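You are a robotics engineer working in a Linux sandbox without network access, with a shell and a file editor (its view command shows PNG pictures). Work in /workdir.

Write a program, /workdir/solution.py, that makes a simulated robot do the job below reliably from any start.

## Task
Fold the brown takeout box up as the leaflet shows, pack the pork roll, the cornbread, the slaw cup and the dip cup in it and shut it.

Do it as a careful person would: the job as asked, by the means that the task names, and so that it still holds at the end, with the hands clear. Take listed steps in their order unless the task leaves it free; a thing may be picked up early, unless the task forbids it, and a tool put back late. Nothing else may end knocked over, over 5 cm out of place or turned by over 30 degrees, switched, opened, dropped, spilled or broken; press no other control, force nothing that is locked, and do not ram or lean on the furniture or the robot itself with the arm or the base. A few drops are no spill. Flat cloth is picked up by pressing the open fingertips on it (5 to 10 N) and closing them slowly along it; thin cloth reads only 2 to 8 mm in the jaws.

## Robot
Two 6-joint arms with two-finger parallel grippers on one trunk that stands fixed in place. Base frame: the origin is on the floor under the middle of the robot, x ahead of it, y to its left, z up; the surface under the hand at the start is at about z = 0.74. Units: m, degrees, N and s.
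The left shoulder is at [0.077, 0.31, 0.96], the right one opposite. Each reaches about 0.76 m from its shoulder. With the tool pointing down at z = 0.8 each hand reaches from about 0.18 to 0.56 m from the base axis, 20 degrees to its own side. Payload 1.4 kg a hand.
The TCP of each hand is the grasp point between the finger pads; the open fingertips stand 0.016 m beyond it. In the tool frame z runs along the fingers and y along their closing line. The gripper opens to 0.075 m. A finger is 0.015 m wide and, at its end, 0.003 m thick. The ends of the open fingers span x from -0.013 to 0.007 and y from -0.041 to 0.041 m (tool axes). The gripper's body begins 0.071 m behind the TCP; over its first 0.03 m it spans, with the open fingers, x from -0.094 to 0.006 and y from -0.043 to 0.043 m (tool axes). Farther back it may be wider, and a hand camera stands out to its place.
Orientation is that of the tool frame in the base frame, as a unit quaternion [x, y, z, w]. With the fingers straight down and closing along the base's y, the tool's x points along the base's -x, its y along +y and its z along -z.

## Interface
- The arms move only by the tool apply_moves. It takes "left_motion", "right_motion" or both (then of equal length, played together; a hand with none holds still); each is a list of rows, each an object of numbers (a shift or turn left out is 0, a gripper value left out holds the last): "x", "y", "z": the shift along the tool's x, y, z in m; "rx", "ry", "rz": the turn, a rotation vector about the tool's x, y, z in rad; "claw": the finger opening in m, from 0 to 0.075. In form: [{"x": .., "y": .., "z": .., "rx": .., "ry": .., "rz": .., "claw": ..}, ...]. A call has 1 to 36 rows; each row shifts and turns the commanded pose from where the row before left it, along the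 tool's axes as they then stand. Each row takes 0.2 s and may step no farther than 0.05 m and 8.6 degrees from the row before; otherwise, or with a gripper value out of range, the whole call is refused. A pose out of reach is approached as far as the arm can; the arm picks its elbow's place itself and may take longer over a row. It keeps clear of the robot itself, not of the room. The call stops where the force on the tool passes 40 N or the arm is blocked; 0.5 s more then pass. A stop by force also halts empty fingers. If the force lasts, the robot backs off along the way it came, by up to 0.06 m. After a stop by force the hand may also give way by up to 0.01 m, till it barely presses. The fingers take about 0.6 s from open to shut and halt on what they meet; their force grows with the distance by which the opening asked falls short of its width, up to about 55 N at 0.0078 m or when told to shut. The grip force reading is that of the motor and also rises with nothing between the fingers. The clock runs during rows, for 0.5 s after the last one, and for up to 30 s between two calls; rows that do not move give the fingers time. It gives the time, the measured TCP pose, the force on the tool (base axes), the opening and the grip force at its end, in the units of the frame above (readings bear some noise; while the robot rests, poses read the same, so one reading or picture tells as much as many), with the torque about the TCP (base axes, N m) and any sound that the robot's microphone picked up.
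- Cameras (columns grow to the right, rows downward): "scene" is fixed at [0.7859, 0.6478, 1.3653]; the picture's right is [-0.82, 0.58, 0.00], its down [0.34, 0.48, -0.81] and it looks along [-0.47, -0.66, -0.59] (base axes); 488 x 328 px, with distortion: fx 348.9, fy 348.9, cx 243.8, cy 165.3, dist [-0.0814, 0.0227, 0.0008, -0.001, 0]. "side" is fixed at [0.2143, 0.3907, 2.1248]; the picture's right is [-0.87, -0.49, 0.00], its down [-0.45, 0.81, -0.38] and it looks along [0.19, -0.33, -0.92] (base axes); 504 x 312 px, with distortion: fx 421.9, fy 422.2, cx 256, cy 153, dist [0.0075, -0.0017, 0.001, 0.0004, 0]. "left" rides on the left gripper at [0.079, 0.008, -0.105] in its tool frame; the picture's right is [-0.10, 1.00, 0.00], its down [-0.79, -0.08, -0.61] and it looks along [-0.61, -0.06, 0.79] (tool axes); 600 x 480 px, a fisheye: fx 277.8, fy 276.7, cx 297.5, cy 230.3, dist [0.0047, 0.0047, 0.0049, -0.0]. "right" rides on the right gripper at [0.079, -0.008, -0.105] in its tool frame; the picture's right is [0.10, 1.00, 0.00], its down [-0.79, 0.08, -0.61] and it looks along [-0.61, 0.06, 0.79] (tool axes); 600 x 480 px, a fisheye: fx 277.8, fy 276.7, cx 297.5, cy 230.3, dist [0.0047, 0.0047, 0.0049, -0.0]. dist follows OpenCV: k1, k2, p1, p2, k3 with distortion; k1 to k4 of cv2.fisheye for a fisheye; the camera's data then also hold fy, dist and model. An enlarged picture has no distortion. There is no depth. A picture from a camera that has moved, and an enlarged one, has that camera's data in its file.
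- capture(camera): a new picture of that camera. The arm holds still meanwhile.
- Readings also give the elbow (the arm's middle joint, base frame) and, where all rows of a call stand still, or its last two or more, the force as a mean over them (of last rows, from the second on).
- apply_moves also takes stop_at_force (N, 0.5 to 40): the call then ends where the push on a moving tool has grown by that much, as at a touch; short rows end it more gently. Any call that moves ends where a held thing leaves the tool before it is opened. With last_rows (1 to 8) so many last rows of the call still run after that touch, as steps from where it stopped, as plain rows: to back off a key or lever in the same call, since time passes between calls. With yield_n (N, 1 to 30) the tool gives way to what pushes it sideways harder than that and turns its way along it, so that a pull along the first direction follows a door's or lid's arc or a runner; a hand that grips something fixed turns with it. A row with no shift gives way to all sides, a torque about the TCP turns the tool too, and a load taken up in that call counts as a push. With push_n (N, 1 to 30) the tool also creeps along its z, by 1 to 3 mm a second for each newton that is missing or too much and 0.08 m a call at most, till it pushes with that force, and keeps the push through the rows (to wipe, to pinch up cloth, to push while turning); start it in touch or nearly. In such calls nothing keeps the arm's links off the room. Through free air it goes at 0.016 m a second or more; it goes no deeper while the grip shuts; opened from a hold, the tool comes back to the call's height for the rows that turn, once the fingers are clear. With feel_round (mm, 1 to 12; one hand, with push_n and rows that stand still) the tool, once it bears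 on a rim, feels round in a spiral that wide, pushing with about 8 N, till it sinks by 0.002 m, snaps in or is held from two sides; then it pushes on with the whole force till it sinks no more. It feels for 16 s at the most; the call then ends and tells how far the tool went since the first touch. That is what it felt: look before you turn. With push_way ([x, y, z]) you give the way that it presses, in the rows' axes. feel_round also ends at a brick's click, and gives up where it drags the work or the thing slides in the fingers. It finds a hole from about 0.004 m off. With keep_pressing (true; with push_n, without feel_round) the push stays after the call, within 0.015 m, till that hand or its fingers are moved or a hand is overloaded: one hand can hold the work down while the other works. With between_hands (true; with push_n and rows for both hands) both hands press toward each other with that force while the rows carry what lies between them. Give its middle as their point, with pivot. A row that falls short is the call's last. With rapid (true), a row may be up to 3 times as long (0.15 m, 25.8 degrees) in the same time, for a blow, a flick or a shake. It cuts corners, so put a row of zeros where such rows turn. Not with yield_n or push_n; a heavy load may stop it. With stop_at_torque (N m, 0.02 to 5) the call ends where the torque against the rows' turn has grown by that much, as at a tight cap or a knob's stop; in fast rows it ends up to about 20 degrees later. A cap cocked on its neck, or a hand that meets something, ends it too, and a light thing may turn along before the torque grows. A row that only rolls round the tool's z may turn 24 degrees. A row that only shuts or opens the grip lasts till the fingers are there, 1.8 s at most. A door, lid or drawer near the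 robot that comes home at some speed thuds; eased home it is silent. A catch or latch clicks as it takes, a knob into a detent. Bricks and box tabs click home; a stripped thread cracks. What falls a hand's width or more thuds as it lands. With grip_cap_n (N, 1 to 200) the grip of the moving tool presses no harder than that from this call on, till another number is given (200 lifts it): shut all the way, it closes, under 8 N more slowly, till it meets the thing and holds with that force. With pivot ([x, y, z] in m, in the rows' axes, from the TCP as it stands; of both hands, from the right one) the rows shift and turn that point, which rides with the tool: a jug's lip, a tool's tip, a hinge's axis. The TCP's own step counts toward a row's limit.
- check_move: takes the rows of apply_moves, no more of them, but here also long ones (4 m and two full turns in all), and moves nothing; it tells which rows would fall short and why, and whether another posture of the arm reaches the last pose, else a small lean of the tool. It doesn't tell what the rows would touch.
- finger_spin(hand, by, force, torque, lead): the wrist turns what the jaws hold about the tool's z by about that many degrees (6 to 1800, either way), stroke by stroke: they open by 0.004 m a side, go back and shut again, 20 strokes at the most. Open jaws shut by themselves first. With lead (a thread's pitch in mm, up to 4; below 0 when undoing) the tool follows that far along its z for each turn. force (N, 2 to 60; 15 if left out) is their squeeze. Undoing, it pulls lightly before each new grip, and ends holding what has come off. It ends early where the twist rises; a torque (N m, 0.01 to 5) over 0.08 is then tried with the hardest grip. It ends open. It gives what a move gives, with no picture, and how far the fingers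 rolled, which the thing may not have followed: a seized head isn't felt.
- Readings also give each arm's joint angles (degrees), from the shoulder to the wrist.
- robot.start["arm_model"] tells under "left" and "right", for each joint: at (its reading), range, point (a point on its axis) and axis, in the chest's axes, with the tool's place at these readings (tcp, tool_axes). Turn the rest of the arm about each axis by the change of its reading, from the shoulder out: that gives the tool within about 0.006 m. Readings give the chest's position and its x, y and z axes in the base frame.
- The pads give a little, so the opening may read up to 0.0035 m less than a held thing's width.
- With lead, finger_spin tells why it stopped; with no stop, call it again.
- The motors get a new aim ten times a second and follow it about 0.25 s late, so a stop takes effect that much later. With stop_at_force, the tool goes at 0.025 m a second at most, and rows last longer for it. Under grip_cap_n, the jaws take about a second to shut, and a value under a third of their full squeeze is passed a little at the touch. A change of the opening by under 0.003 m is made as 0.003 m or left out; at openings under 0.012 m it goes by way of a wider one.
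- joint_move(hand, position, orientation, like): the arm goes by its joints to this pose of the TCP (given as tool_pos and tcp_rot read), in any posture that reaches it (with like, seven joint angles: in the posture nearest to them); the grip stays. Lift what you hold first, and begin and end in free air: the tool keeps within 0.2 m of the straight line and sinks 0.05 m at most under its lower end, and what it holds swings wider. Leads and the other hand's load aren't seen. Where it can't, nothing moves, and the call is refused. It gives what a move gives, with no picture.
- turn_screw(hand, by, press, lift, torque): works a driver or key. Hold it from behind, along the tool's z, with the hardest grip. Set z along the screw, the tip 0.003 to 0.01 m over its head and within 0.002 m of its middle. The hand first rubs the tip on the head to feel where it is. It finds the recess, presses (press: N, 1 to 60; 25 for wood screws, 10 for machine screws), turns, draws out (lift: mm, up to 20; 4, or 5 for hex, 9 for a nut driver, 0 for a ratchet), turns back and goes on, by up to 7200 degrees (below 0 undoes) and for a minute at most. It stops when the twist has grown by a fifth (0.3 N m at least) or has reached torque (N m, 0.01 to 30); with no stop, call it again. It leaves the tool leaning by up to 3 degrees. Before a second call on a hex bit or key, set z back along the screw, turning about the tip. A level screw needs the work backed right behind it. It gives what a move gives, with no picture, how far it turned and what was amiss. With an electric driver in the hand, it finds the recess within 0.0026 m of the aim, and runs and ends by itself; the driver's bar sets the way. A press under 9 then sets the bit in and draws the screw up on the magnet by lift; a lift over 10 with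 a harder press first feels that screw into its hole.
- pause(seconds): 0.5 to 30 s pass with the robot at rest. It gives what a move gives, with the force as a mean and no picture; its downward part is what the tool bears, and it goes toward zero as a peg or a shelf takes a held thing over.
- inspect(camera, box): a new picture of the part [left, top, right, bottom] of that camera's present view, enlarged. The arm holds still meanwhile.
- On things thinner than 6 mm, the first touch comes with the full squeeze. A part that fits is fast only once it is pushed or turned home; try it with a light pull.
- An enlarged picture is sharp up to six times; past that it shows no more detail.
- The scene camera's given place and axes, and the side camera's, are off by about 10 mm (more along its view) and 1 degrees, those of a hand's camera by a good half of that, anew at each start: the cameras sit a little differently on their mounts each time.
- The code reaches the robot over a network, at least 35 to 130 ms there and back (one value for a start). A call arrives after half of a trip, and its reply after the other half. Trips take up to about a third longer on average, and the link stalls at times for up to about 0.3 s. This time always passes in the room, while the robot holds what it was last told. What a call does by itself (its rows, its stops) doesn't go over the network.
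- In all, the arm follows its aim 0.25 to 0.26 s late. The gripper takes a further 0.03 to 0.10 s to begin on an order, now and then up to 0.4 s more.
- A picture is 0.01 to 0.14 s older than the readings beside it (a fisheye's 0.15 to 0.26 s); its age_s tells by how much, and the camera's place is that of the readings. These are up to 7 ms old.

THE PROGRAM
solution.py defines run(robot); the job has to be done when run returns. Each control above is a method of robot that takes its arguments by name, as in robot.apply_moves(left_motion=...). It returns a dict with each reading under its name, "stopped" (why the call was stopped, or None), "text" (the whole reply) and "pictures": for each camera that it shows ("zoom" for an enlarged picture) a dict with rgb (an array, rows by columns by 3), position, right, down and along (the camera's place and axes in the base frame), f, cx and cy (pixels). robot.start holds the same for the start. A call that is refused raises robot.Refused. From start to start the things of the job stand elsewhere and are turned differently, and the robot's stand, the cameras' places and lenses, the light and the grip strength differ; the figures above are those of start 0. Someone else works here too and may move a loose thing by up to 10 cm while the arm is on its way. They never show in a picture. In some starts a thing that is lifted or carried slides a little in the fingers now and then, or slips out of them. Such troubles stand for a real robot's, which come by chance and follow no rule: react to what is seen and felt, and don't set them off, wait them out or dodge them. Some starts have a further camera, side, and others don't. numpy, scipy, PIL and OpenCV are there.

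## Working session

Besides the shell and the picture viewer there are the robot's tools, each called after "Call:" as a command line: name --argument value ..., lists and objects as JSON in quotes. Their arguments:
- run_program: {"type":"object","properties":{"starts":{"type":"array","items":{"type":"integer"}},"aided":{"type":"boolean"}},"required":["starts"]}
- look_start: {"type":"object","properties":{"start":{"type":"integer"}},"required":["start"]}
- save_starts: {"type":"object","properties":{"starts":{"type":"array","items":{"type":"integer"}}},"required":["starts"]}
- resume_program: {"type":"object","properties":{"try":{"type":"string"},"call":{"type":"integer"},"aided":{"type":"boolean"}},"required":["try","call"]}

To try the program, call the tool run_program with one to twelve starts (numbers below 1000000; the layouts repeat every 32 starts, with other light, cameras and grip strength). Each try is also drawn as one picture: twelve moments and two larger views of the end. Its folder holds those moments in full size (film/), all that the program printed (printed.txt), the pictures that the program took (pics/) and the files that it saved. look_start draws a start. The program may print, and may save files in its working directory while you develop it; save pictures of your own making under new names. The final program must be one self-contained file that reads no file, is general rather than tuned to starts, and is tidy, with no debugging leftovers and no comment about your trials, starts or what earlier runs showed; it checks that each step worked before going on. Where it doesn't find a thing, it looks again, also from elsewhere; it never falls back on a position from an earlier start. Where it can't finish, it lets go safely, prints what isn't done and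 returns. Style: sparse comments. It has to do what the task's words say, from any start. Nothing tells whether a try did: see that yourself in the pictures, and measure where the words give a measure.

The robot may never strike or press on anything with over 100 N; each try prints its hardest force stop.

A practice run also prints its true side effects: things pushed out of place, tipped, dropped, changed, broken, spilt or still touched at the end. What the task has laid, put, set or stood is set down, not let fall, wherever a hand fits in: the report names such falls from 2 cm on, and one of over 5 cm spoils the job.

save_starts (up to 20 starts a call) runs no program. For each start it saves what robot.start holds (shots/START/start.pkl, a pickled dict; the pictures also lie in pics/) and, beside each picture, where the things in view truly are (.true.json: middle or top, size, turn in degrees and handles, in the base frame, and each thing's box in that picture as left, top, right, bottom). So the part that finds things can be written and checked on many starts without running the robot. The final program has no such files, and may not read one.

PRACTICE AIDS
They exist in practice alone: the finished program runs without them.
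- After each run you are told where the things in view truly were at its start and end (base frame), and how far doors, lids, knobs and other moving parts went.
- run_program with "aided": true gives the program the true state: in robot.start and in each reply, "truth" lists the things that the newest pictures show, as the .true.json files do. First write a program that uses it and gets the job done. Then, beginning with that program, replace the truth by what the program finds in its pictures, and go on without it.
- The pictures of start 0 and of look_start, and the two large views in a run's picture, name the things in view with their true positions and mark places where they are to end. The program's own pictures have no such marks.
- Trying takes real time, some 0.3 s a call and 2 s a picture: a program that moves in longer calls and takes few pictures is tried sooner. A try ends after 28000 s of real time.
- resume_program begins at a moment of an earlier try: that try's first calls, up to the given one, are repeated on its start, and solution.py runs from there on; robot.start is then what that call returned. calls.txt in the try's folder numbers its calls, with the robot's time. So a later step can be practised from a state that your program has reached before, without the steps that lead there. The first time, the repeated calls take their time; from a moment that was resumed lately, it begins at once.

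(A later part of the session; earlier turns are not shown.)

```bash
cd /workdir && sed -n 1,260p src/c_see.py; ls *.py
```

```text
def project(lens, Q):
    x, y, z, d = Q[..., 0], Q[..., 1], Q[..., 2], lens.get('dist')
    if lens.get('model') == 'fisheye':
        r = np.hypot(x, y)
        angle = np.arctan2(r, z)
        a2 = angle * angle
        scale = angle * (1 + a2 * (d[0] + a2 * (d[1] + a2 * (d[2] + a2 * d[3])))) / np.maximum(r, 1e-9)
        u, v = x * scale, y * scale
    else:
        z = np.maximum(z, 1e-4)
        u, v = x / z, y / z
        if d is not None:
            r2 = np.minimum(u * u + v * v, 2)
            k = 1 + r2 * (d[0] + r2 * (d[1] + r2 * d[4]))
            u, v = u * k + 2 * d[2] * u * v + d[3] * (r2 + 2 * u * u), v * k + d[2] * (r2 + 2 * v * v) + 2 * d[3] * u * v
    return np.stack([lens['cx'] + lens['f'] * u, lens['cy'] + lens.get('fy', lens['f']) * v], -1)


def sights(lens, uv):
    """Near enough, the lines of sight of these pixels in the camera's axes."""
    xy = (uv - [lens['cx'], lens['cy']]) / lens['f']
    r = norm(xy)[..., None] + 1e-9
    if lens.get('model') == 'fisheye':
        angle = r / (1 + lens['dist'][0] * r * r)
        return np.concatenate([xy * np.sin(angle) / r, np.cos(angle)], -1)
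    return unit(np.concatenate([xy, 1 + lens.get('dist', [0])[0] * r * r], -1))


def told_pose(picture):
    U, _, V = np.linalg.svd(np.array([picture['right'], picture['down'], picture['along']], float).T)
    return np.array(picture['position'], float), U @ V


def sample(image, uv):
    flat = np.float32(uv).reshape(-1, 2)
    rows = np.resize(flat, (len(flat) // 1024 + 1, 1024, 2))
    values = cv2.remap(image, rows, None, cv2.INTER_LINEAR, borderValue=(np.nan,) * 4)
    return values.reshape(-1, *image.shape[2:])[:len(flat)].reshape(uv.shape[:-1] + image.shape[2:])


def ramp(x, low, high):
    return np.clip((x - low) / (high - low), 0, 1)


def pierce(eye, rays, slab):
    """How far along each ray the slab is met; infinite where it isn't."""
    middle, R, half = slab
    start, way = (eye - middle) @ R, rays @ R + 1e-9
    near, far = (-start / way - np.abs(half / way)).max(-1), (-start / way + np.abs(half / way)).min(-1)
    return np.where((far > near) & (near > 0), near, np.inf)


def balance(picture):
    """Gains that make grey things grey."""
    rgb = cv2.blur(np.float32(picture['rgb']), (5, 5))[::5, ::5].reshape(-1, 3)
    cast = np.log(rgb[(rgb.min(1) > 25) & (rgb.max(1) < 240)])
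    cast -= cast.mean(1, keepdims=True)
    usual = np.median(cast, 0)
    for _ in range(3):
        usual = np.median(cast[norm(cast - usual) < 0.1], 0)
    return np.float32(np.exp(-usual))


class Shot:
    """A picture with its camera's place, how unsure that is, and what the robot hides in it."""

    def __init__(self, picture, pose, doubt, gains, balls, slabs):
        self.lens, (self.eye, self.R), self.doubt = picture, pose, np.repeat(doubt, 3)
        self.rgb = cv2.GaussianBlur(np.float32(picture['rgb']), (0, 0), 0.8) * gains
        height, width = self.rgb.shape[:2]
        grid = np.stack(np.meshgrid(np.arange(2, width + 3, 6), np.arange(2, height + 3, 6)), -1)
        self.rays = np.float32(sights(picture, grid) @ self.R.T)
        offsets = np.float32(balls[0] - self.eye)
        spread = (balls[1] + 0.001 + 0.012 * norm(offsets)) / norm(offsets)
        hidden = (self.rays @ unit(offsets).T > np.sqrt(np.maximum(1 - spread ** 2, 0)) + (spread > 0.7)).any(-1)
        if picture.get('model') == 'fisheye':
            hidden |= norm(grid - [picture['cx'], picture['cy']]) > 1.05 * picture['f']
        self.hidden, self.maps = hidden | self.covered(slabs), {}
        self.args = picture.get('call'), pose, doubt, gains, balls  #D

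    def covered(self, slabs):
        return np.any([np.isfinite(pierce(self.eye, self.rays, slab)) for slab in slabs], 0)

    def without(self, slabs=()):
        """A copy in which these slabs count as hidden, too."""
        shot = copy.copy(self)
        shot.hidden, shot.maps = self.hidden | self.covered(slabs), {}
        return shot

    def uv(self, P):
        return project(self.lens, (P - self.eye.astype(P.dtype)) @ self.R.astype(P.dtype))

    def read(self, tint, P):
        """The value of one of the TINTS, or the greatest of several, at these points; not a number where they aren't seen."""
        if isinstance(tint, tuple):
            return np.max([self.read(one, P) for one in tint], 0)
        if tint not in self.maps:
            veil = self.hidden.repeat(6, 0).repeat(6, 1)[:self.rgb.shape[0], :self.rgb.shape[1]]
            self.maps[tint] = np.float32(np.where(veil, np.nan, TINTS[tint](*cv2.split(self.rgb))))
        return sample(self.maps[tint], self.uv(P))


def card(r, g, b):
    return ramp((r - b) / (r + g + b + 30), 0.04, 0.09)


TINTS = {
    'card': card,
    'warmth': lambda r, g, b: (r - b) / 40,
    'paper': lambda r, g, b: ramp(b / np.percentile(g[::8, ::8], 25).clip(45, 95), 1.15, 1.7) * (1 - card(r, g, b)),
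    'light': lambda r, g, b: np.log(r + g + b + 30),
    'red': lambda r, g, b: ramp((r - 2 * g + b) / (r + g + b + 30), 0.025, 0.065),
    'yellow': lambda r, g, b: ramp((g - b) / (r + g + b + 30), 0.1, 0.135) * (r > g),
    'green': lambda r, g, b: np.maximum(ramp(np.minimum(g - b, 3 * (g - r)) / (r + g + b + 30), 0.02, 0.07), 0.6 * ramp(np.minimum(g, g + b - r + 40), 225, 240)),
}
SHARP = {'card': 'warmth'}


def locate(thing, shots, spread, gaps, count=2000, screens=()):
    """Moves the thing to where its marks fit the pictures best, within the spread; tells how well they fit and how many are seen."""
    poses = thing.pose + RANDOM.uniform(-1, 1, (count, 3)) * spread
    poses[0], spread = thing.pose, vec(*spread) * 2.5 / count ** (1 / 3)
    for gap in gaps:
        score, seen = 0, 1e-9
        turns, places = np.float32(rz(-poses[:, 2])), np.float32(poses * [1, 1, 0] + UP * thing.floor)[:, None]
        for shot in shots:
            for tint, P, weight in thing.marks(shot.eye, gap):
                for slab in screens:
                    P = P[pierce(shot.eye, P - shot.eye, slab) > 1]
                values = shot.read(tint, np.float32(thing.b(P)) @ turns + places)
                score, seen = score + weight * np.nansum(2 * values - 1, 1), seen + abs(weight) * np.isfinite(values).sum(1)
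        best = np.argsort(-score)[:30]
        thing.set(*poses[best[0]])
        poses = poses[best[(RANDOM.uniform(size=400) ** 2 * 30).astype(int)]] + RANDOM.normal(size=(400, 3)) * spread
        poses[0], spread = thing.pose, spread / 2
    return score[best[0]] / seen[best[0]], seen[best[0]]


def find_edges(shot, tint, P, N, reach):
    """How far out from each point the tint falls off, and the size of a pixel there."""
    pixel = 0.001 / norm(shot.uv(P + N * 0.001) - shot.uv(P)).clip(0.05)
    half = int(np.clip(reach / np.median(pixel) / 0.7, 3, 22))
    step = np.maximum(reach / half, 0.5 * pixel)
    marks = np.arange(-half - 2, half + 3)
    profile = shot.read(SHARP.get(tint, tint), P[:, None] + N[:, None] * (step[:, None] * marks)[..., None])
    fall = np.nan_to_num(profile[:, :-4] + profile[:, 1:-3] - profile[:, 3:-1] - profile[:, 4:]) / 2
    k, rows = np.argmax(fall * (1 - 0.3 * np.abs(marks[2:-2]) / half), 1), np.arange(len(P))
    a, b, c = (fall[rows, np.clip(k + i, 0, 2 * half)] for i in (-1, 0, 1))
    offset = (k - half + np.clip(0.5 * (a - c) / np.minimum(a - 2 * b + c, -1e-6), -0.5, 0.5)) * step
    beyond = shot.read(tint, P + N * (offset + 3 * step)[:, None])
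    return np.where((b > 0.2) & (k > 0) & (k < 2 * half) & (beyond < 0.6), offset, np.nan), pixel


def carried(names):
    """Which panels turn with one of these hinges."""
    return CARRIES[:, [NAMES.index(name) for name in names]].any(1)


def refine(thing, shots, reaches, free=(0.03, 0.03, 8), hinges=None, skip=()):
    """Fits the thing's pose, the named hinges and the cameras' places to the outlines; tells how many points agree in each picture."""
    hinges = hinges or {}
    own = 3 + len(hinges)
    sigma = np.concatenate([free, list(hinges.values())] + [shot.doubt for shot in shots]) + 1e-7
    done = np.zeros(len(sigma))
    for reach in reaches:
        rows, offsets, pixels, counts = [], [], [], []
        for k, shot in enumerate(shots):
            P, N, owner = thing.contour(shot.eye)
            offset, pixel = find_edges(shot, thing.tint, P, N, reach + 0.5 * shot.doubt[0])
            P, N, owner, pixel, offset = (a[np.isfinite(offset) & ~carried(skip)[owner]] for a in (P, N, owner, pixel, offset))
            J = np.zeros((len(P), len(sigma)))
            J[:, :2], J[:, 2] = N[:, :2], np.radians(np.cross(P - thing.c, N)[:, 2])
            for i, name in enumerate(hinges):
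                O, M = thing.hinge(name)
                J[:, 3 + i] = -np.radians(np.cross(P - O, N) @ M[:, 1]) * CARRIES[owner, NAMES.index(name)]
            J[:, own + 6 * k:own + 6 * k + 6] = -np.c_[N, np.cross(P - shot.eye, N)]
            rows.append(J * sigma)
            offsets.append(offset)
            pixels.append(pixel)
            counts.append(np.full(len(P), k))
        J, offset, pixel = (np.concatenate(a) for a in (rows, offsets, pixels))
        noise, error = np.hypot(0.6 * pixel, 0.0005), offset
        for share in (1, 0.5, 0.25, 0.15, 0.15):
            scale = np.maximum(reach * share, noise)
            weight = 1 / (1 + (error / scale / 1.5) ** 2) ** 2 / scale ** 2
            x = np.linalg.solve(J.T @ (J * weight[:, None]) + np.eye(len(sigma)), J.T @ (weight * offset) - done)
            error = offset - J @ x
        done, x = done + x, x * sigma
        thing.set(*(thing.pose + x[:3]))
        for name, turn in zip(hinges, x[3:]):
            thing.angles[name] += turn
        for shot, change in zip(shots, x[own:].reshape(-1, 6)):
            shot.eye, shot.R = shot.eye + change[:3], expm(change[3:]) @ shot.R
    return np.bincount(np.concatenate(counts)[np.abs(error) < 2 * noise], minlength=len(shots))


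def outline_share(box, shots):
    """The share of the box's visible outline at which the pictures show an edge, and how many points that is of."""
    found = seen = 0
    for shot in shots:
        P, N, _ = box.contour(shot.eye)
        offset, pixel = find_edges(shot, 'card', P, N, 0.005)
        shown = np.isfinite(shot.read('card', P - N * 0.006) + shot.read('card', P + N * 0.006))
        found, seen = found + (shown & (np.abs(offset) < np.maximum(0.002, pixel))).sum(), seen + shown.sum()
    return found / max(seen, 1), seen


def evidence(box, name, picked, shots):
    """How well the picked edges, which that hinge carries, show in the pictures."""
    total, (O, M) = 0.0, box.hinge(name)
    for shot in shots:
        P, N, hidden, backed = box.edges(shot.eye, picked)
        inside, outside = (shot.read('card', P + N * gap) for gap in (-0.002, 0.002))
        light = shot.read('light', P[:, None] + N[:, None] * np.arange(-0.002, 0.0021, 0.001)[:, None])
        step = ramp(np.abs(light[:, 2:] - light[:, :-2]).max(1), 0.04, 0.2)
        value = np.where(backed, 0.7 * step + inside - 1.3, inside - outside - 0.5)
        total += np.nansum(value * ~hidden * ramp(norm(np.cross(P - O, M[:, 1])), 0.005, 0.035))
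    return total


def scan(box, name, shots, unknown):
    """The angle of the hinge that shows best, leaning a little toward the expected one."""
    picked = (carried([name]) & ~carried(unknown))[OWNER]
    angles = np.arange(-50 if name.endswith(' ear') else 0, 161 if name == 'inner' else 131, 1.0 if name in ('back', 'lid') else 2.0)
    scores = np.array([evidence(box.bent({name: angle}), name, picked, shots) for angle in angles])
    scan.last = angles, scores  #D
    return angles[np.argmax(scores + 1.5 * np.exp(-((angles - box.angles[name]) / 10) ** 2))]


def find_fingertip(picture, gains, guess, up):
    """The pixel of a dark finger's apex, if it stands before card."""
    k, r, up = 4, 20, unit(up)
    side = vec(-up[1], up[0])
    a, b = np.meshgrid(*[np.arange(-r * k, r * k + 1) / k] * 2)
    uv = guess + a[..., None] * side - b[..., None] * up
    rgb = sample(np.float32(picture['rgb']), uv) * gains
    red, brown = rgb[..., 0], card(*cv2.split(cv2.GaussianBlur(rgb, (0, 0), 0.8 * k)))
    low, high = np.percentile(red, (2, 60))
    count, labels, stats, _ = cv2.connectedComponentsWithStats(np.uint8(red < (low + high) / 2))
    if not high > low + 50 or count < 2:
        return None
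    largest = 1 + np.argmax(stats[1:, 4])
    finger, top = labels == largest, stats[largest, 1]
    x = np.nonzero(finger[top:top + 3 * k])[1].mean()
    if not (5 * k < top < (2 * r - 10) * k and 7 * k < x < (2 * r - 7) * k and finger[-1].any() and finger[top + 8 * k].sum() < 19 * k):
        return None
    window = np.s_[top - 4 * k:top + 8 * k, int(x) - 7 * k:int(x) + 7 * k]
    around = cv2.dilate(np.uint8(finger), np.ones((4 * k + 1, 4 * k + 1)))[window] == 0
    return guess + (x / k - r) * side - (top / k - r) * up if brown[window][around].min() > 0.5 else None


def find_blank(shots):
    """The flat blank, with the cameras' places fitted to it; None if it isn't seen."""
    rough = Box(0.45, 0, 0)
    locate(rough, shots, (0.3, 0.5, 180), (0.04, 0.035, 0.025), 9000)
    tries = []
    for box in (rough, Box(*rough.w(0, 0.15, 0)[:2], rough.yaw + 180)):
        copies = [copy.copy(shot) for shot in shots]
build.py
ed.py
fmap.py
geo.py
lay.py
lay2.py
lint.py
mock.py
mock_src.py
mont.py
nip3.py
nipstat.py
nt.py
ov.py
smap.py
solution.py
t.py
t2.py
t3.py
t4.py
t5.py
t_dip.py
t_fit.py
t_food.py
t_look.py
t_scan.py
t_tint.py
t_vis.py
tp.py
tv.py
```

```bash
cd /workdir && sed -n 260,300p src/c_see.py; cat t_look.py; cat nt.py; cat mock.py
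```

```text
        copies = [copy.copy(shot) for shot in shots]
        locate(box, copies, (0.06, 0.06, 10), (0.025, 0.02, 0.015), 600)
        tries.append((refine(box, copies, (0.04, 0.025, 0.015, 0.008, 0.004, 0.002)).sum(), box, copies))
    (worse, *_), (count, box, copies) = sorted(tries, key=lambda t: t[0])
    shots[:] = copies
    log('   blank', count, worse)  #D
    return box if count > 100 and count > 1.2 * worse else None


def find_leaflet(shots):
    for _ in range(3):
        leaflet = Leaflet(0.6, 0, 0)
        fit, seen = locate(leaflet, shots, (0.4, 0.7, 180), (0.04, 0.03, 0.02, 0.012, 0.008), 15000)
        if fit > 0.45 and seen > 40:
            return leaflet
    return None


def find_food(name, shots, near, spread, screens, floor=TABLE):
    """The food, if it is seen within the spread round that place."""
    kind = Food(name, 0, 0, 0)
    steps = np.arange(-spread - 0.05, spread + 0.05, 0.004)
    P = np.float32(np.stack(np.meshgrid(near[0] + steps, near[1] + steps, floor + kind.size[2] - 0.003), -1)[:, :, 0])
    values = np.float32([shot.read(kind.tint, P) for shot in shots])
    tint = np.nansum(values, 0) / np.float32(np.isfinite(values).sum(0) + 0.5)
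    spots = cv2.GaussianBlur(tint, (0, 0), 1.7 if kind.long else 3) - cv2.GaussianBlur(tint, (0, 0), 8)
    spots *= np.abs(P - near)[..., :2].max(-1) < spread
    peaks = np.nonzero((spots >= cv2.dilate(spots, np.ones((11, 11)))) & (spots > max(0.08, 0.5 * spots.max())))
    turn, best = 0 if kind.round else kind.turns()[1] / 2, (0.45, None)
    for place in [near, *P[peaks][np.argsort(-spots[peaks])[:4]]]:
        food = Food(name, *place[:2], 0, floor)
        locate(food, shots, (0.012, 0.012, turn), (0.008,), 500, screens)
        fit, seen = locate(food, shots, (0.006, 0.006, turn / 3), (0.007, 0.005), 300, screens)
        food.fit = fit, seen  #D
        if fit > best[0] and seen > 25:
            best = fit, food
    if best[1]:
        locate(best[1], shots, (0.003, 0.003, turn / 10), (0.003, 0.002, 0.0015), 300, screens)
    return best[1]


from nt import *
import sys
def stats(box,shots):
    out=[]
    for sh in shots:
        P,N,_=box.contour(sh.eye)
        i,o=sh.read('card',P-N*0.003),sh.read('card',P+N*0.003)
        off,pix=find_edges(sh,'card',P,N,0.004)
        ok=np.isfinite(i+o)
        out.append('%d: in %.2f out %.2f edge %.2f px %.1f'%(ok.sum(),np.nanmean(i),np.nanmean(o),(np.abs(off[ok])<np.maximum(0.0015,pix[ok])).mean(),np.median(pix)*1000))
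    return ' | '.join(out)
for s in (17,5,1,10):
    ns=list(notes('087_start%d'%s,['look']))
    for n in ns[::max(1,len(ns)//4)][:5]:
        shots=[x.without(n['things']) for x in shots_of(n)]
        tr=n['truth']; box=n['box'].bent({k:v for k,v in n['known'].items() if k in NAMES and abs(v)>1.5})
        box.set(*(vec(*n['known']['box'][:3])+n['off']))
        refine(box,shots,(0.004,0.002))
        print(s,n['call'],'%.2f'%outline_share(box,shots)[0],stats(box,shots))
import sys, os, pickle, time, json, glob
os.environ['OMP_NUM_THREADS']='1'; os.environ['OPENBLAS_NUM_THREADS']='1'
sys.path.insert(0,'/workdir')
import build
open('/workdir/mock_src.py','w').write(build.dev()); exec(compile(build.dev(),'/workdir/mock_src.py','exec'))
from PIL import Image
from mont import mont
print=_print
QUIET=[]
def log(*a): QUIET.append(' '.join(map(str,a)))
def notes(run,kind=None):
    f=open(f'/workdir/runs/{run}/notes.pkl','rb')
    while True:
        try: n=Un(f).load()
        except EOFError: return
        if kind is None or n['kind'] in kind: n['run']=run; yield n
import functools
@functools.cache
def picmap(run):
    calls=[int(l.split()[0]) for l in open(f'/workdir/runs/{run}/calls.txt') if 'capture' in l or 'inspect' in l]
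    fs=sorted([f for f in glob.glob(f'/workdir/runs/{run}/pics/*.png') if '/000_' not in f],key=lambda f:int(os.path.basename(f).split('_')[0]))
    return dict(zip(calls[::-1],fs[::-1]))
def pic(run,call): return np.array(Image.open(picmap(run)[call]).convert('RGB'))
def crop(sh,things,P,k=3,half=110):
    im=overlay(sh,things,k); u,v=(sh.uv(P)*k).astype(int)
    return cv2.getRectSubPix(im,(2*half,2*half),(float(u),float(v)))
def shots_of(n): return [Shot(dict(lens,rgb=pic(n['run'],call)),pose,doubt,gains,balls,TRUNK) for call,pose,doubt,gains,balls,lens in n['shots']]
def overlay(shot,things,k=2):
    im=np.uint8(shot.lens['rgb']*np.where(shot.hidden.repeat(6,0).repeat(6,1)[:shot.rgb.shape[0],:shot.rgb.shape[1],None],0.6,1)); im=cv2.resize(im,None,fx=k,fy=k,interpolation=cv2.INTER_CUBIC)
    for t,col in things:
        if isinstance(t,Box): P,N,hid,_=t.edges(shot.eye); P=P[~hid]
        elif isinstance(t,Food): P=t.w(t.corners())
        else: P=t
        for u,v in shot.uv(P): cv2.circle(im,(int((u+.5)*k),int((v+.5)*k)),1,col,-1)
    return im
import sys, os, pickle, time
os.environ['OMP_NUM_THREADS']='1'; os.environ['OPENBLAS_NUM_THREADS']='1'
sys.path.insert(0,'/workdir')
import build
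exec(compile(build.dev(),'/workdir/mock_src.py','exec')); open('/workdir/mock_src.py','w').write(build.dev())
LAY=pickle.load(open('/workdir/layouts.pkl','rb'))
def table_of(l):
    yaw=azimuth(l['outs'][0]); t=Table(yaw,np.full(4,9.0))
    for o,r in zip(l['outs'],l['reach']): t.reaches[np.argmax(t.outs@o)]=r
    k=np.argmin(np.abs(wrap(yaw+np.arange(0,360,90)-l['box'][2])))
    return Table(yaw+90*k,np.roll(t.reaches,-k))
class Mock:
    class Refused(Exception): pass
    def __init__(s,n):
        s.start=pickle.load(open(f'/workdir/shots/{n if n!=31 else 63}/start.pkl','rb')); s.t=0; s.job=None; s.hold=None; s.rows=0
    def reply(s):
        r={'stopped':None,'text':'','t':s.t}
        fr=sys._getframe(); names=[]
        while fr: names.append(fr.f_code.co_name); fr=fr.f_back
        for a in s.job.arms:
            p,R=fk(a.name,a.joints(*a.goal)); w=a.claw; sq=0
            if a.claw==0 and 'carry' in names and 'hover' not in names: w=0.048
            if a.claw<0.01 and ('haul' in names or 'lock_front' in names) and 'travel' not in names and 'pair' not in names: w=0.01
            if 'nip' in names: sq=10
            r|={a.name+'_tool_pos':p-R@TIP,a.name+'_tcp_rot':Rot.from_matrix(R).as_quat(),a.name+'_gripper_width':w,a.name+'_finger_force':sq,a.name+'_joint angles':[0]*7}
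        if 'lock_front' in names and s.cap==8: r['text']='left heard: click, click'
        return r
    def apply_moves(s,left_motion=None,right_motion=None,grip_cap_n=None):
        s.cap=grip_cap_n
        for m in (left_motion,right_motion):
            for r in m or []:
                assert norm(vec(r['x'],r['y'],r['z']))<=0.05 and np.degrees(norm(vec(r['rx'],r['ry'],r['rz'])))<=8.6 and 0<=r.get('claw',0)<=0.075,r
        n=len(left_motion or right_motion); assert 1<=n<=36
        s.t+=0.2*n+0.65; s.rows+=n; return s.reply()
    def pause(s,seconds): s.t+=seconds; return s.reply()
class MJob(Job):
    def setup(s,l):
        s.box=Box(*l['box']); s.leaflet=Leaflet(*l['leaflet']); s.table=table_of(l); s.foods={k:Food(k,*v) for k,v in l['foods'].items()}; s.watch(); s.events=[]
    def shot(s,*a,**k): return None
    def look(s,turned=(),spread=0.0,hands=None):
        if not hands: s.watch()
        else: s.box.angles[turned[0]]+=6
    def glance(s,arm): pass
    def spot(s,name,shots,near,spread,floor=TABLE): return s.foods[name]
    def drag(s,arm,spot,stance,goal):
        s.events.append('D%.0f'%(norm(goal.c-s.box.c)*1000)); super().drag(arm,spot,stance,goal)
    def haul(s,o): c=s.box.c; super().haul(o); s.events.append('H%.0f'%(norm(c-s.box.c)*1000))
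    def shelve(s,name,claimed): s.events.append('S:'+name[:4]); super().shelve(name,claimed)
    def do(s,step): super().do(step); s.events.append(abbr(step))
    def recover(s,step): s.events.append('!'+abbr(step).upper()); super().recover(step)
def play_layout(n):
    global TAP,LOG,NOTES
    os.makedirs(f'/tmp/mock/{n}',exist_ok=True); os.chdir(f'/tmp/mock/{n}'); os.system('rm -f ck_*'); LOG=NOTES=None
    m=Mock(n); TAP=Tap(m); job=m.job=MJob(TAP); c=time.process_time(); res='ok'
    job.setup(LAY[n])
    try: job.work()
    except Failed as e: res='FAILED '+str(e)
    _print(n,res,'t %.0f calls %d cpu %.0f'%(m.t,TAP.n,time.process_time()-c),' '.join(job.events),flush=True)
    return job
if __name__=='__main__':
    for n in sys.argv[1:]:
        try: play_layout(int(n))
        except Exception: _print(n,traceback.format_exc())
```

```bash
cd /workdir && sed -n 300,347p src/c_see.py; cat t_fit.py t_scan.py
```

```text
def find_table(shots, box):
    """The table's edges are the straight steps from dark to light round the blank."""
    def steps(azimuths, reach):
        out, along = hor(azimuths)[:, None, None], hor(azimuths + 90)[:, None, None]
        P = np.float32(box.c + out * reach[..., None, None] + along * np.arange(-0.6, 0.61, 0.04)[:, None])
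        total = 0
        for shot, dark in zip(shots, darks):
            below = np.float32(((shot.eye - P) * out).sum(-1) > 0)[..., None] * np.float32(UP * 0.02)
            light = shot.read('light', P - below)
            total = total + np.nansum(np.clip((light[:, 2:] - light[:, :-2]) / 0.3, -1, 1) * (light[:, :-2] < dark + 0.6), -1)
        return total.max(1), np.take_along_axis(reach + 0 * azimuths[:, None], total.argmax(1)[:, None] + 1, 1)[:, 0]

    P, N, _ = box.contour(box.c + 100 * UP)
    darks = [np.nanmedian(np.r_[shot.read('light', P + N * 0.015), 5.4]) for shot in shots]
    yaws = box.yaw - 44 + np.arange(0, 360, 2.0)
    strength, reach = (a.reshape(4, -1) for a in steps(yaws, np.arange(0.06, 0.8, 0.012)[None]))
    k = np.argmax(strength.sum(0))
    turns, seen = yaws[k] + np.arange(-2, 2.1, 0.25), strength[:, k] > 8
    fine = np.array([steps(turns + 90 * side, reach[side, k] + np.arange(-0.03, 0.031, 0.003)[None]) for side in range(4)])
    i = np.argmax(seen @ fine[:, 0])
    table = Table(turns[i] if seen.any() else box.yaw, np.where(seen, fine[:, 1, i], -np.inf))
    table.reaches += table.outs @ box.c
    log('   table', strength[:, k].round(), table.yaw, table.reaches * 1000)  #D
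    return table


def fit_box(box, shots, turned, spread, loose):
    """Fits the box's pose and hinges to the pictures; tells whether they agree with it."""
    trial, shots = box.bent({}), [copy.copy(shot) for shot in shots]
    if spread:
        locate(trial, shots, (spread, spread, 250 * spread), (0.025, 0.015, 0.008) if spread > 0.05 else (0.012, 0.008), int(30000 * spread))
        refine(trial, shots, (0.012, 0.006), skip=turned)

    def fit(skip=()):
        refine(trial, shots, (0.008, 0.004, 0.002), hinges={name: 4 for name in loose if trial.angles[name] and (name != 'inner' or name in turned)}, skip=skip)

    for k, name in enumerate(turned):
        fit(turned[k:])
        trial.angles[name] = scan(trial, name, shots, [n for n in turned[k + 1:] if name in lineage(n)])
    fit()
    share, seen = outline_share(trial, shots)
    log('   fit %.2f' % share, seen)  #D
    if share < 0.7 or seen < 60:
        return False
    box.set(*trial.pose)
    box.angles.update(trial.angles)
    return True
from nt import *
for run in sys.argv[1:]:
    out=[]; worst=0; shares=[]
    for n in notes(run,['look']):
        shots=[x.without(n['things']) for x in shots_of(n)]; box=n['box']; turned=list(n['turned'])
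        if turned and turned[0] in ('near','far') and len(turned)==1 and not n['still']: turned+=[turned[0]+' front ear',turned[0]+' back ear']
        QUIET.clear(); t0=time.process_time()
        ok=fit_box(box,shots,turned,n['spread']) or fit_box(box,shots,turned,0.13)
        T=n['truth']; e=box.pose-(vec(*T['box'][:3])+n['off']) if 'box' in T else ZERO.copy(); e[2]=wrap(e[2])
        wrong={abbr(k):'%.0f/%.0f'%(box.angles[k],T[k]) for k in NAMES if k in T and abs(T[k]-box.angles[k])>4}
        shares.append(float(QUIET[-1].split()[1]))
        if not ok or wrong or norm(e[:2])>0.003 or len(QUIET)>1: out.append(f"  {n['call']} {ok} {turned} {np.round(e*[1000,1000,1])} {wrong} {QUIET} {time.process_time()-t0:.1f}s")
    print(run,len(shares),'min share',min(shares)); print('\n'.join(out))
    out=[]
    for n in notes(run,['glance']):
        sh=shots_of(n)[0].without(n['things']); box=n['box'].bent({})
        c=refine(box,[sh],(0.008,0.004,0.002),ZERO,{k:2 for k in NAMES if box.angles[k]})[0]; out.append('%.2f/%d'%outline_share(box,[sh]))
    print(' glance',*sorted(out)[:6])
from nt import *
tiles=[]
for arg in sys.argv[1:]:
    run,call=arg.split(':')
    for n in notes(run,['look']):
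        if n['call']!=int(call): continue
        shots=[x.without(n['things']) for x in shots_of(n)]; box=n['box']; name=n['turned'][0]
        fit_box(box,shots,n['turned'],n['spread']) or fit_box(box,shots,n['turned'],0.13)
        a,s=scan.last; print(arg,name,box.angles[name],n['known'][name],' '.join('%d:%.0f'%x for x in list(zip(a,s))[::3]))
        true=box.bent({name:n['known'][name]})
        for sh in shots:
            picked=CARRIES[OWNER,NAMES.index(name)]
            print('   ',[round(evidence(b,name,picked,[sh]),1) for b in (true,box)],end='')
            tiles.append(crop(sh,[(box,(255,0,0)),(true,(0,255,0))],box.hinge(name)[0],3,190))
        print()
        tiles+=[tiles[-1]*0]*(4-len(shots))
mont(tiles,'m.png',4,1.0)
```

```bash
cd /workdir && grep -n "'top'\|raised\|CHAIN" src/*.py dbg/dbg.py | cut -c1-190
```

```text
src/b_model.py:19:        'top': ('front', (0, -144.6), (0, -1), both_halves([(99, -151.3), (99, -144.6)])),
src/b_model.py:20:        'inner': ('top', (0, -151.3), (0, -1), both_halves([(95.9, -202), (98.7, -151.3)])),
src/b_model.py:269:    return ((outline - hinge) @ out).max() + (span('inner') if name == 'top' else 0)
src/e_plan.py:7:CHAIN = 'front', 'top', 'inner'
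src/e_plan.py:210:        super().__init__(box.bent({'front': 90, 'top': min(angle, 90), 'inner': max(angle - 90, 0)}), 'inner', 0.03, along, 0, 0, width)
src/e_plan.py:225:            return Straddle(box.bent(dict(zip(CHAIN, state))), 'inner', radius / 1000, along, force, thrust, width / 1000, lead)
src/e_plan.py:227:        now = vec(*(box.angles[name] for name in CHAIN))
src/e_plan.py:235:            overlap = span('top') * sind(min(sum(now), 55))
src/e_plan.py:241:        super().__init__(touches, CHAIN + FRONT_EARS)
src/e_plan.py:405:    hauls = [Haul(boxes, wall, vec(0.028, along, CARD * (wall == 'front')), CHAIN + FRONT_EARS if wall == 'front' else (wall,), 0)
src/e_plan.py:467:        super().__init__(touches, ('flap', 'lid') + CHAIN)
src/e_plan.py:524:    if name == 'top':
src/e_plan.py:640:    'top': Step((0.42, 0.07), (0.11, 0.22), 21, 0, 81),
src/e_plan.py:648:LOCKED = {'front': 90, 'top': 81, 'inner': 98} | dict.fromkeys(FRONT_EARS, 90)
src/e_plan.py:655:    return LOCKED if step == 'top' else {step: STEPS[step].rest} if step in PANELS else {}
src/e_plan.py:658:def raised(box, step):
src/e_plan.py:659:    return sum(box.angles[name] for name in (CHAIN[1:] if step == 'top' else [step]))
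src/e_plan.py:664:    return STEPS[step].nip > 0 and raised(box, step) < STEPS[step].nip
src/e_plan.py:686:    raised = np.r_[rim[moving], rim[rim[:, 2] > TABLE + 0.04]] * [1, 1, 0] + UP * 0.82
src/e_plan.py:687:    gaps = [slab_gap(placed(rim), 0.015, fixed), slab_gap(placed(O), 0.11 if rule.nip else 0.06, fixed), slab_gap(placed(raised), 0.01, TRUNK[:1]),
src/g_hands.py:52:        arms = self.arms[::-1] if name in ('near', 'top') + FRONT_EARS else self.arms
src/g_hands.py:168:        checkpoint(self, 'top')  #D
src/g_hands.py:169:        arm, pin, option = self.pair('top')
src/g_hands.py:176:                log('   clamp', arm.width * 1000, arm.squeeze, (arm.pos - tip) @ self.box.R * 1000, tstr(CHAIN))  #D
src/g_hands.py:197:        bend = angles['top'] + angles['inner']
src/g_hands.py:199:        self.look(['front', 'inner' if bend > 30 or angles['front'] > 20 else 'top'], spread)
src/g_hands.py:200:        bend = angles['top'] + angles['inner']
src/g_hands.py:201:        angles.update(LOCKED if angles['front'] > 80 else {'top': min(bend, 20 + bend / 5), 'inner': max(0, 0.8 * bend - 20)})
src/g_hands.py:244:            if raised(self.box, name) >= STEPS[name].nip * min(1, 1.3 - 0.07 * attempt):
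src/g_hands.py:249:            log(' nip %.2f' % merit, name, arm.name, 'top', bite.top, bite.stance[:, 2], bite.stance[:, 0])  #D
src/h_job.py:4:STAGES = WALLS + EARS, ('top',), ('pack',), LID_STEPS, ('shut',)
src/h_job.py:25:        if step == 'top':
src/h_job.py:152:        if step == 'top':
src/h_job.py:173:        if step == 'top':
dbg/dbg.py:12:        'left lid wing': 'far wing', 'right front ear': 'near front ear', 'wall top': 'top', 'inner wall': 'inner', 'left front ear': 'far front ear', 'lid flap': 'flap'}
dbg/dbg.py:49:    names = CHAIN if t.name == 'inner' else ['back', 'lid'] if t.name == 'lid' else ['back', 'lid', 'flap'] if isinstance(t, Cage) else [t.name]
dbg/dbg.py:57:    log('    ', TAP.n, tag, 'A', f(c - d), 'B', f(c + d), 'phi %.1f' % np.degrees(np.arcsin(unit(d)[2])), 'w %.1f' % (w * 1e3), 'sq', a.squeeze, tstr(CHAIN if p.name == 'top' e
dbg/dbg.py:80:    wrong = [k for k in NAMES if k in TAP.now and abs(TAP.now[k] - box.angles[k]) > 8 and not (k in ('top', 'inner') and box.angles['front'] > 60)]
```

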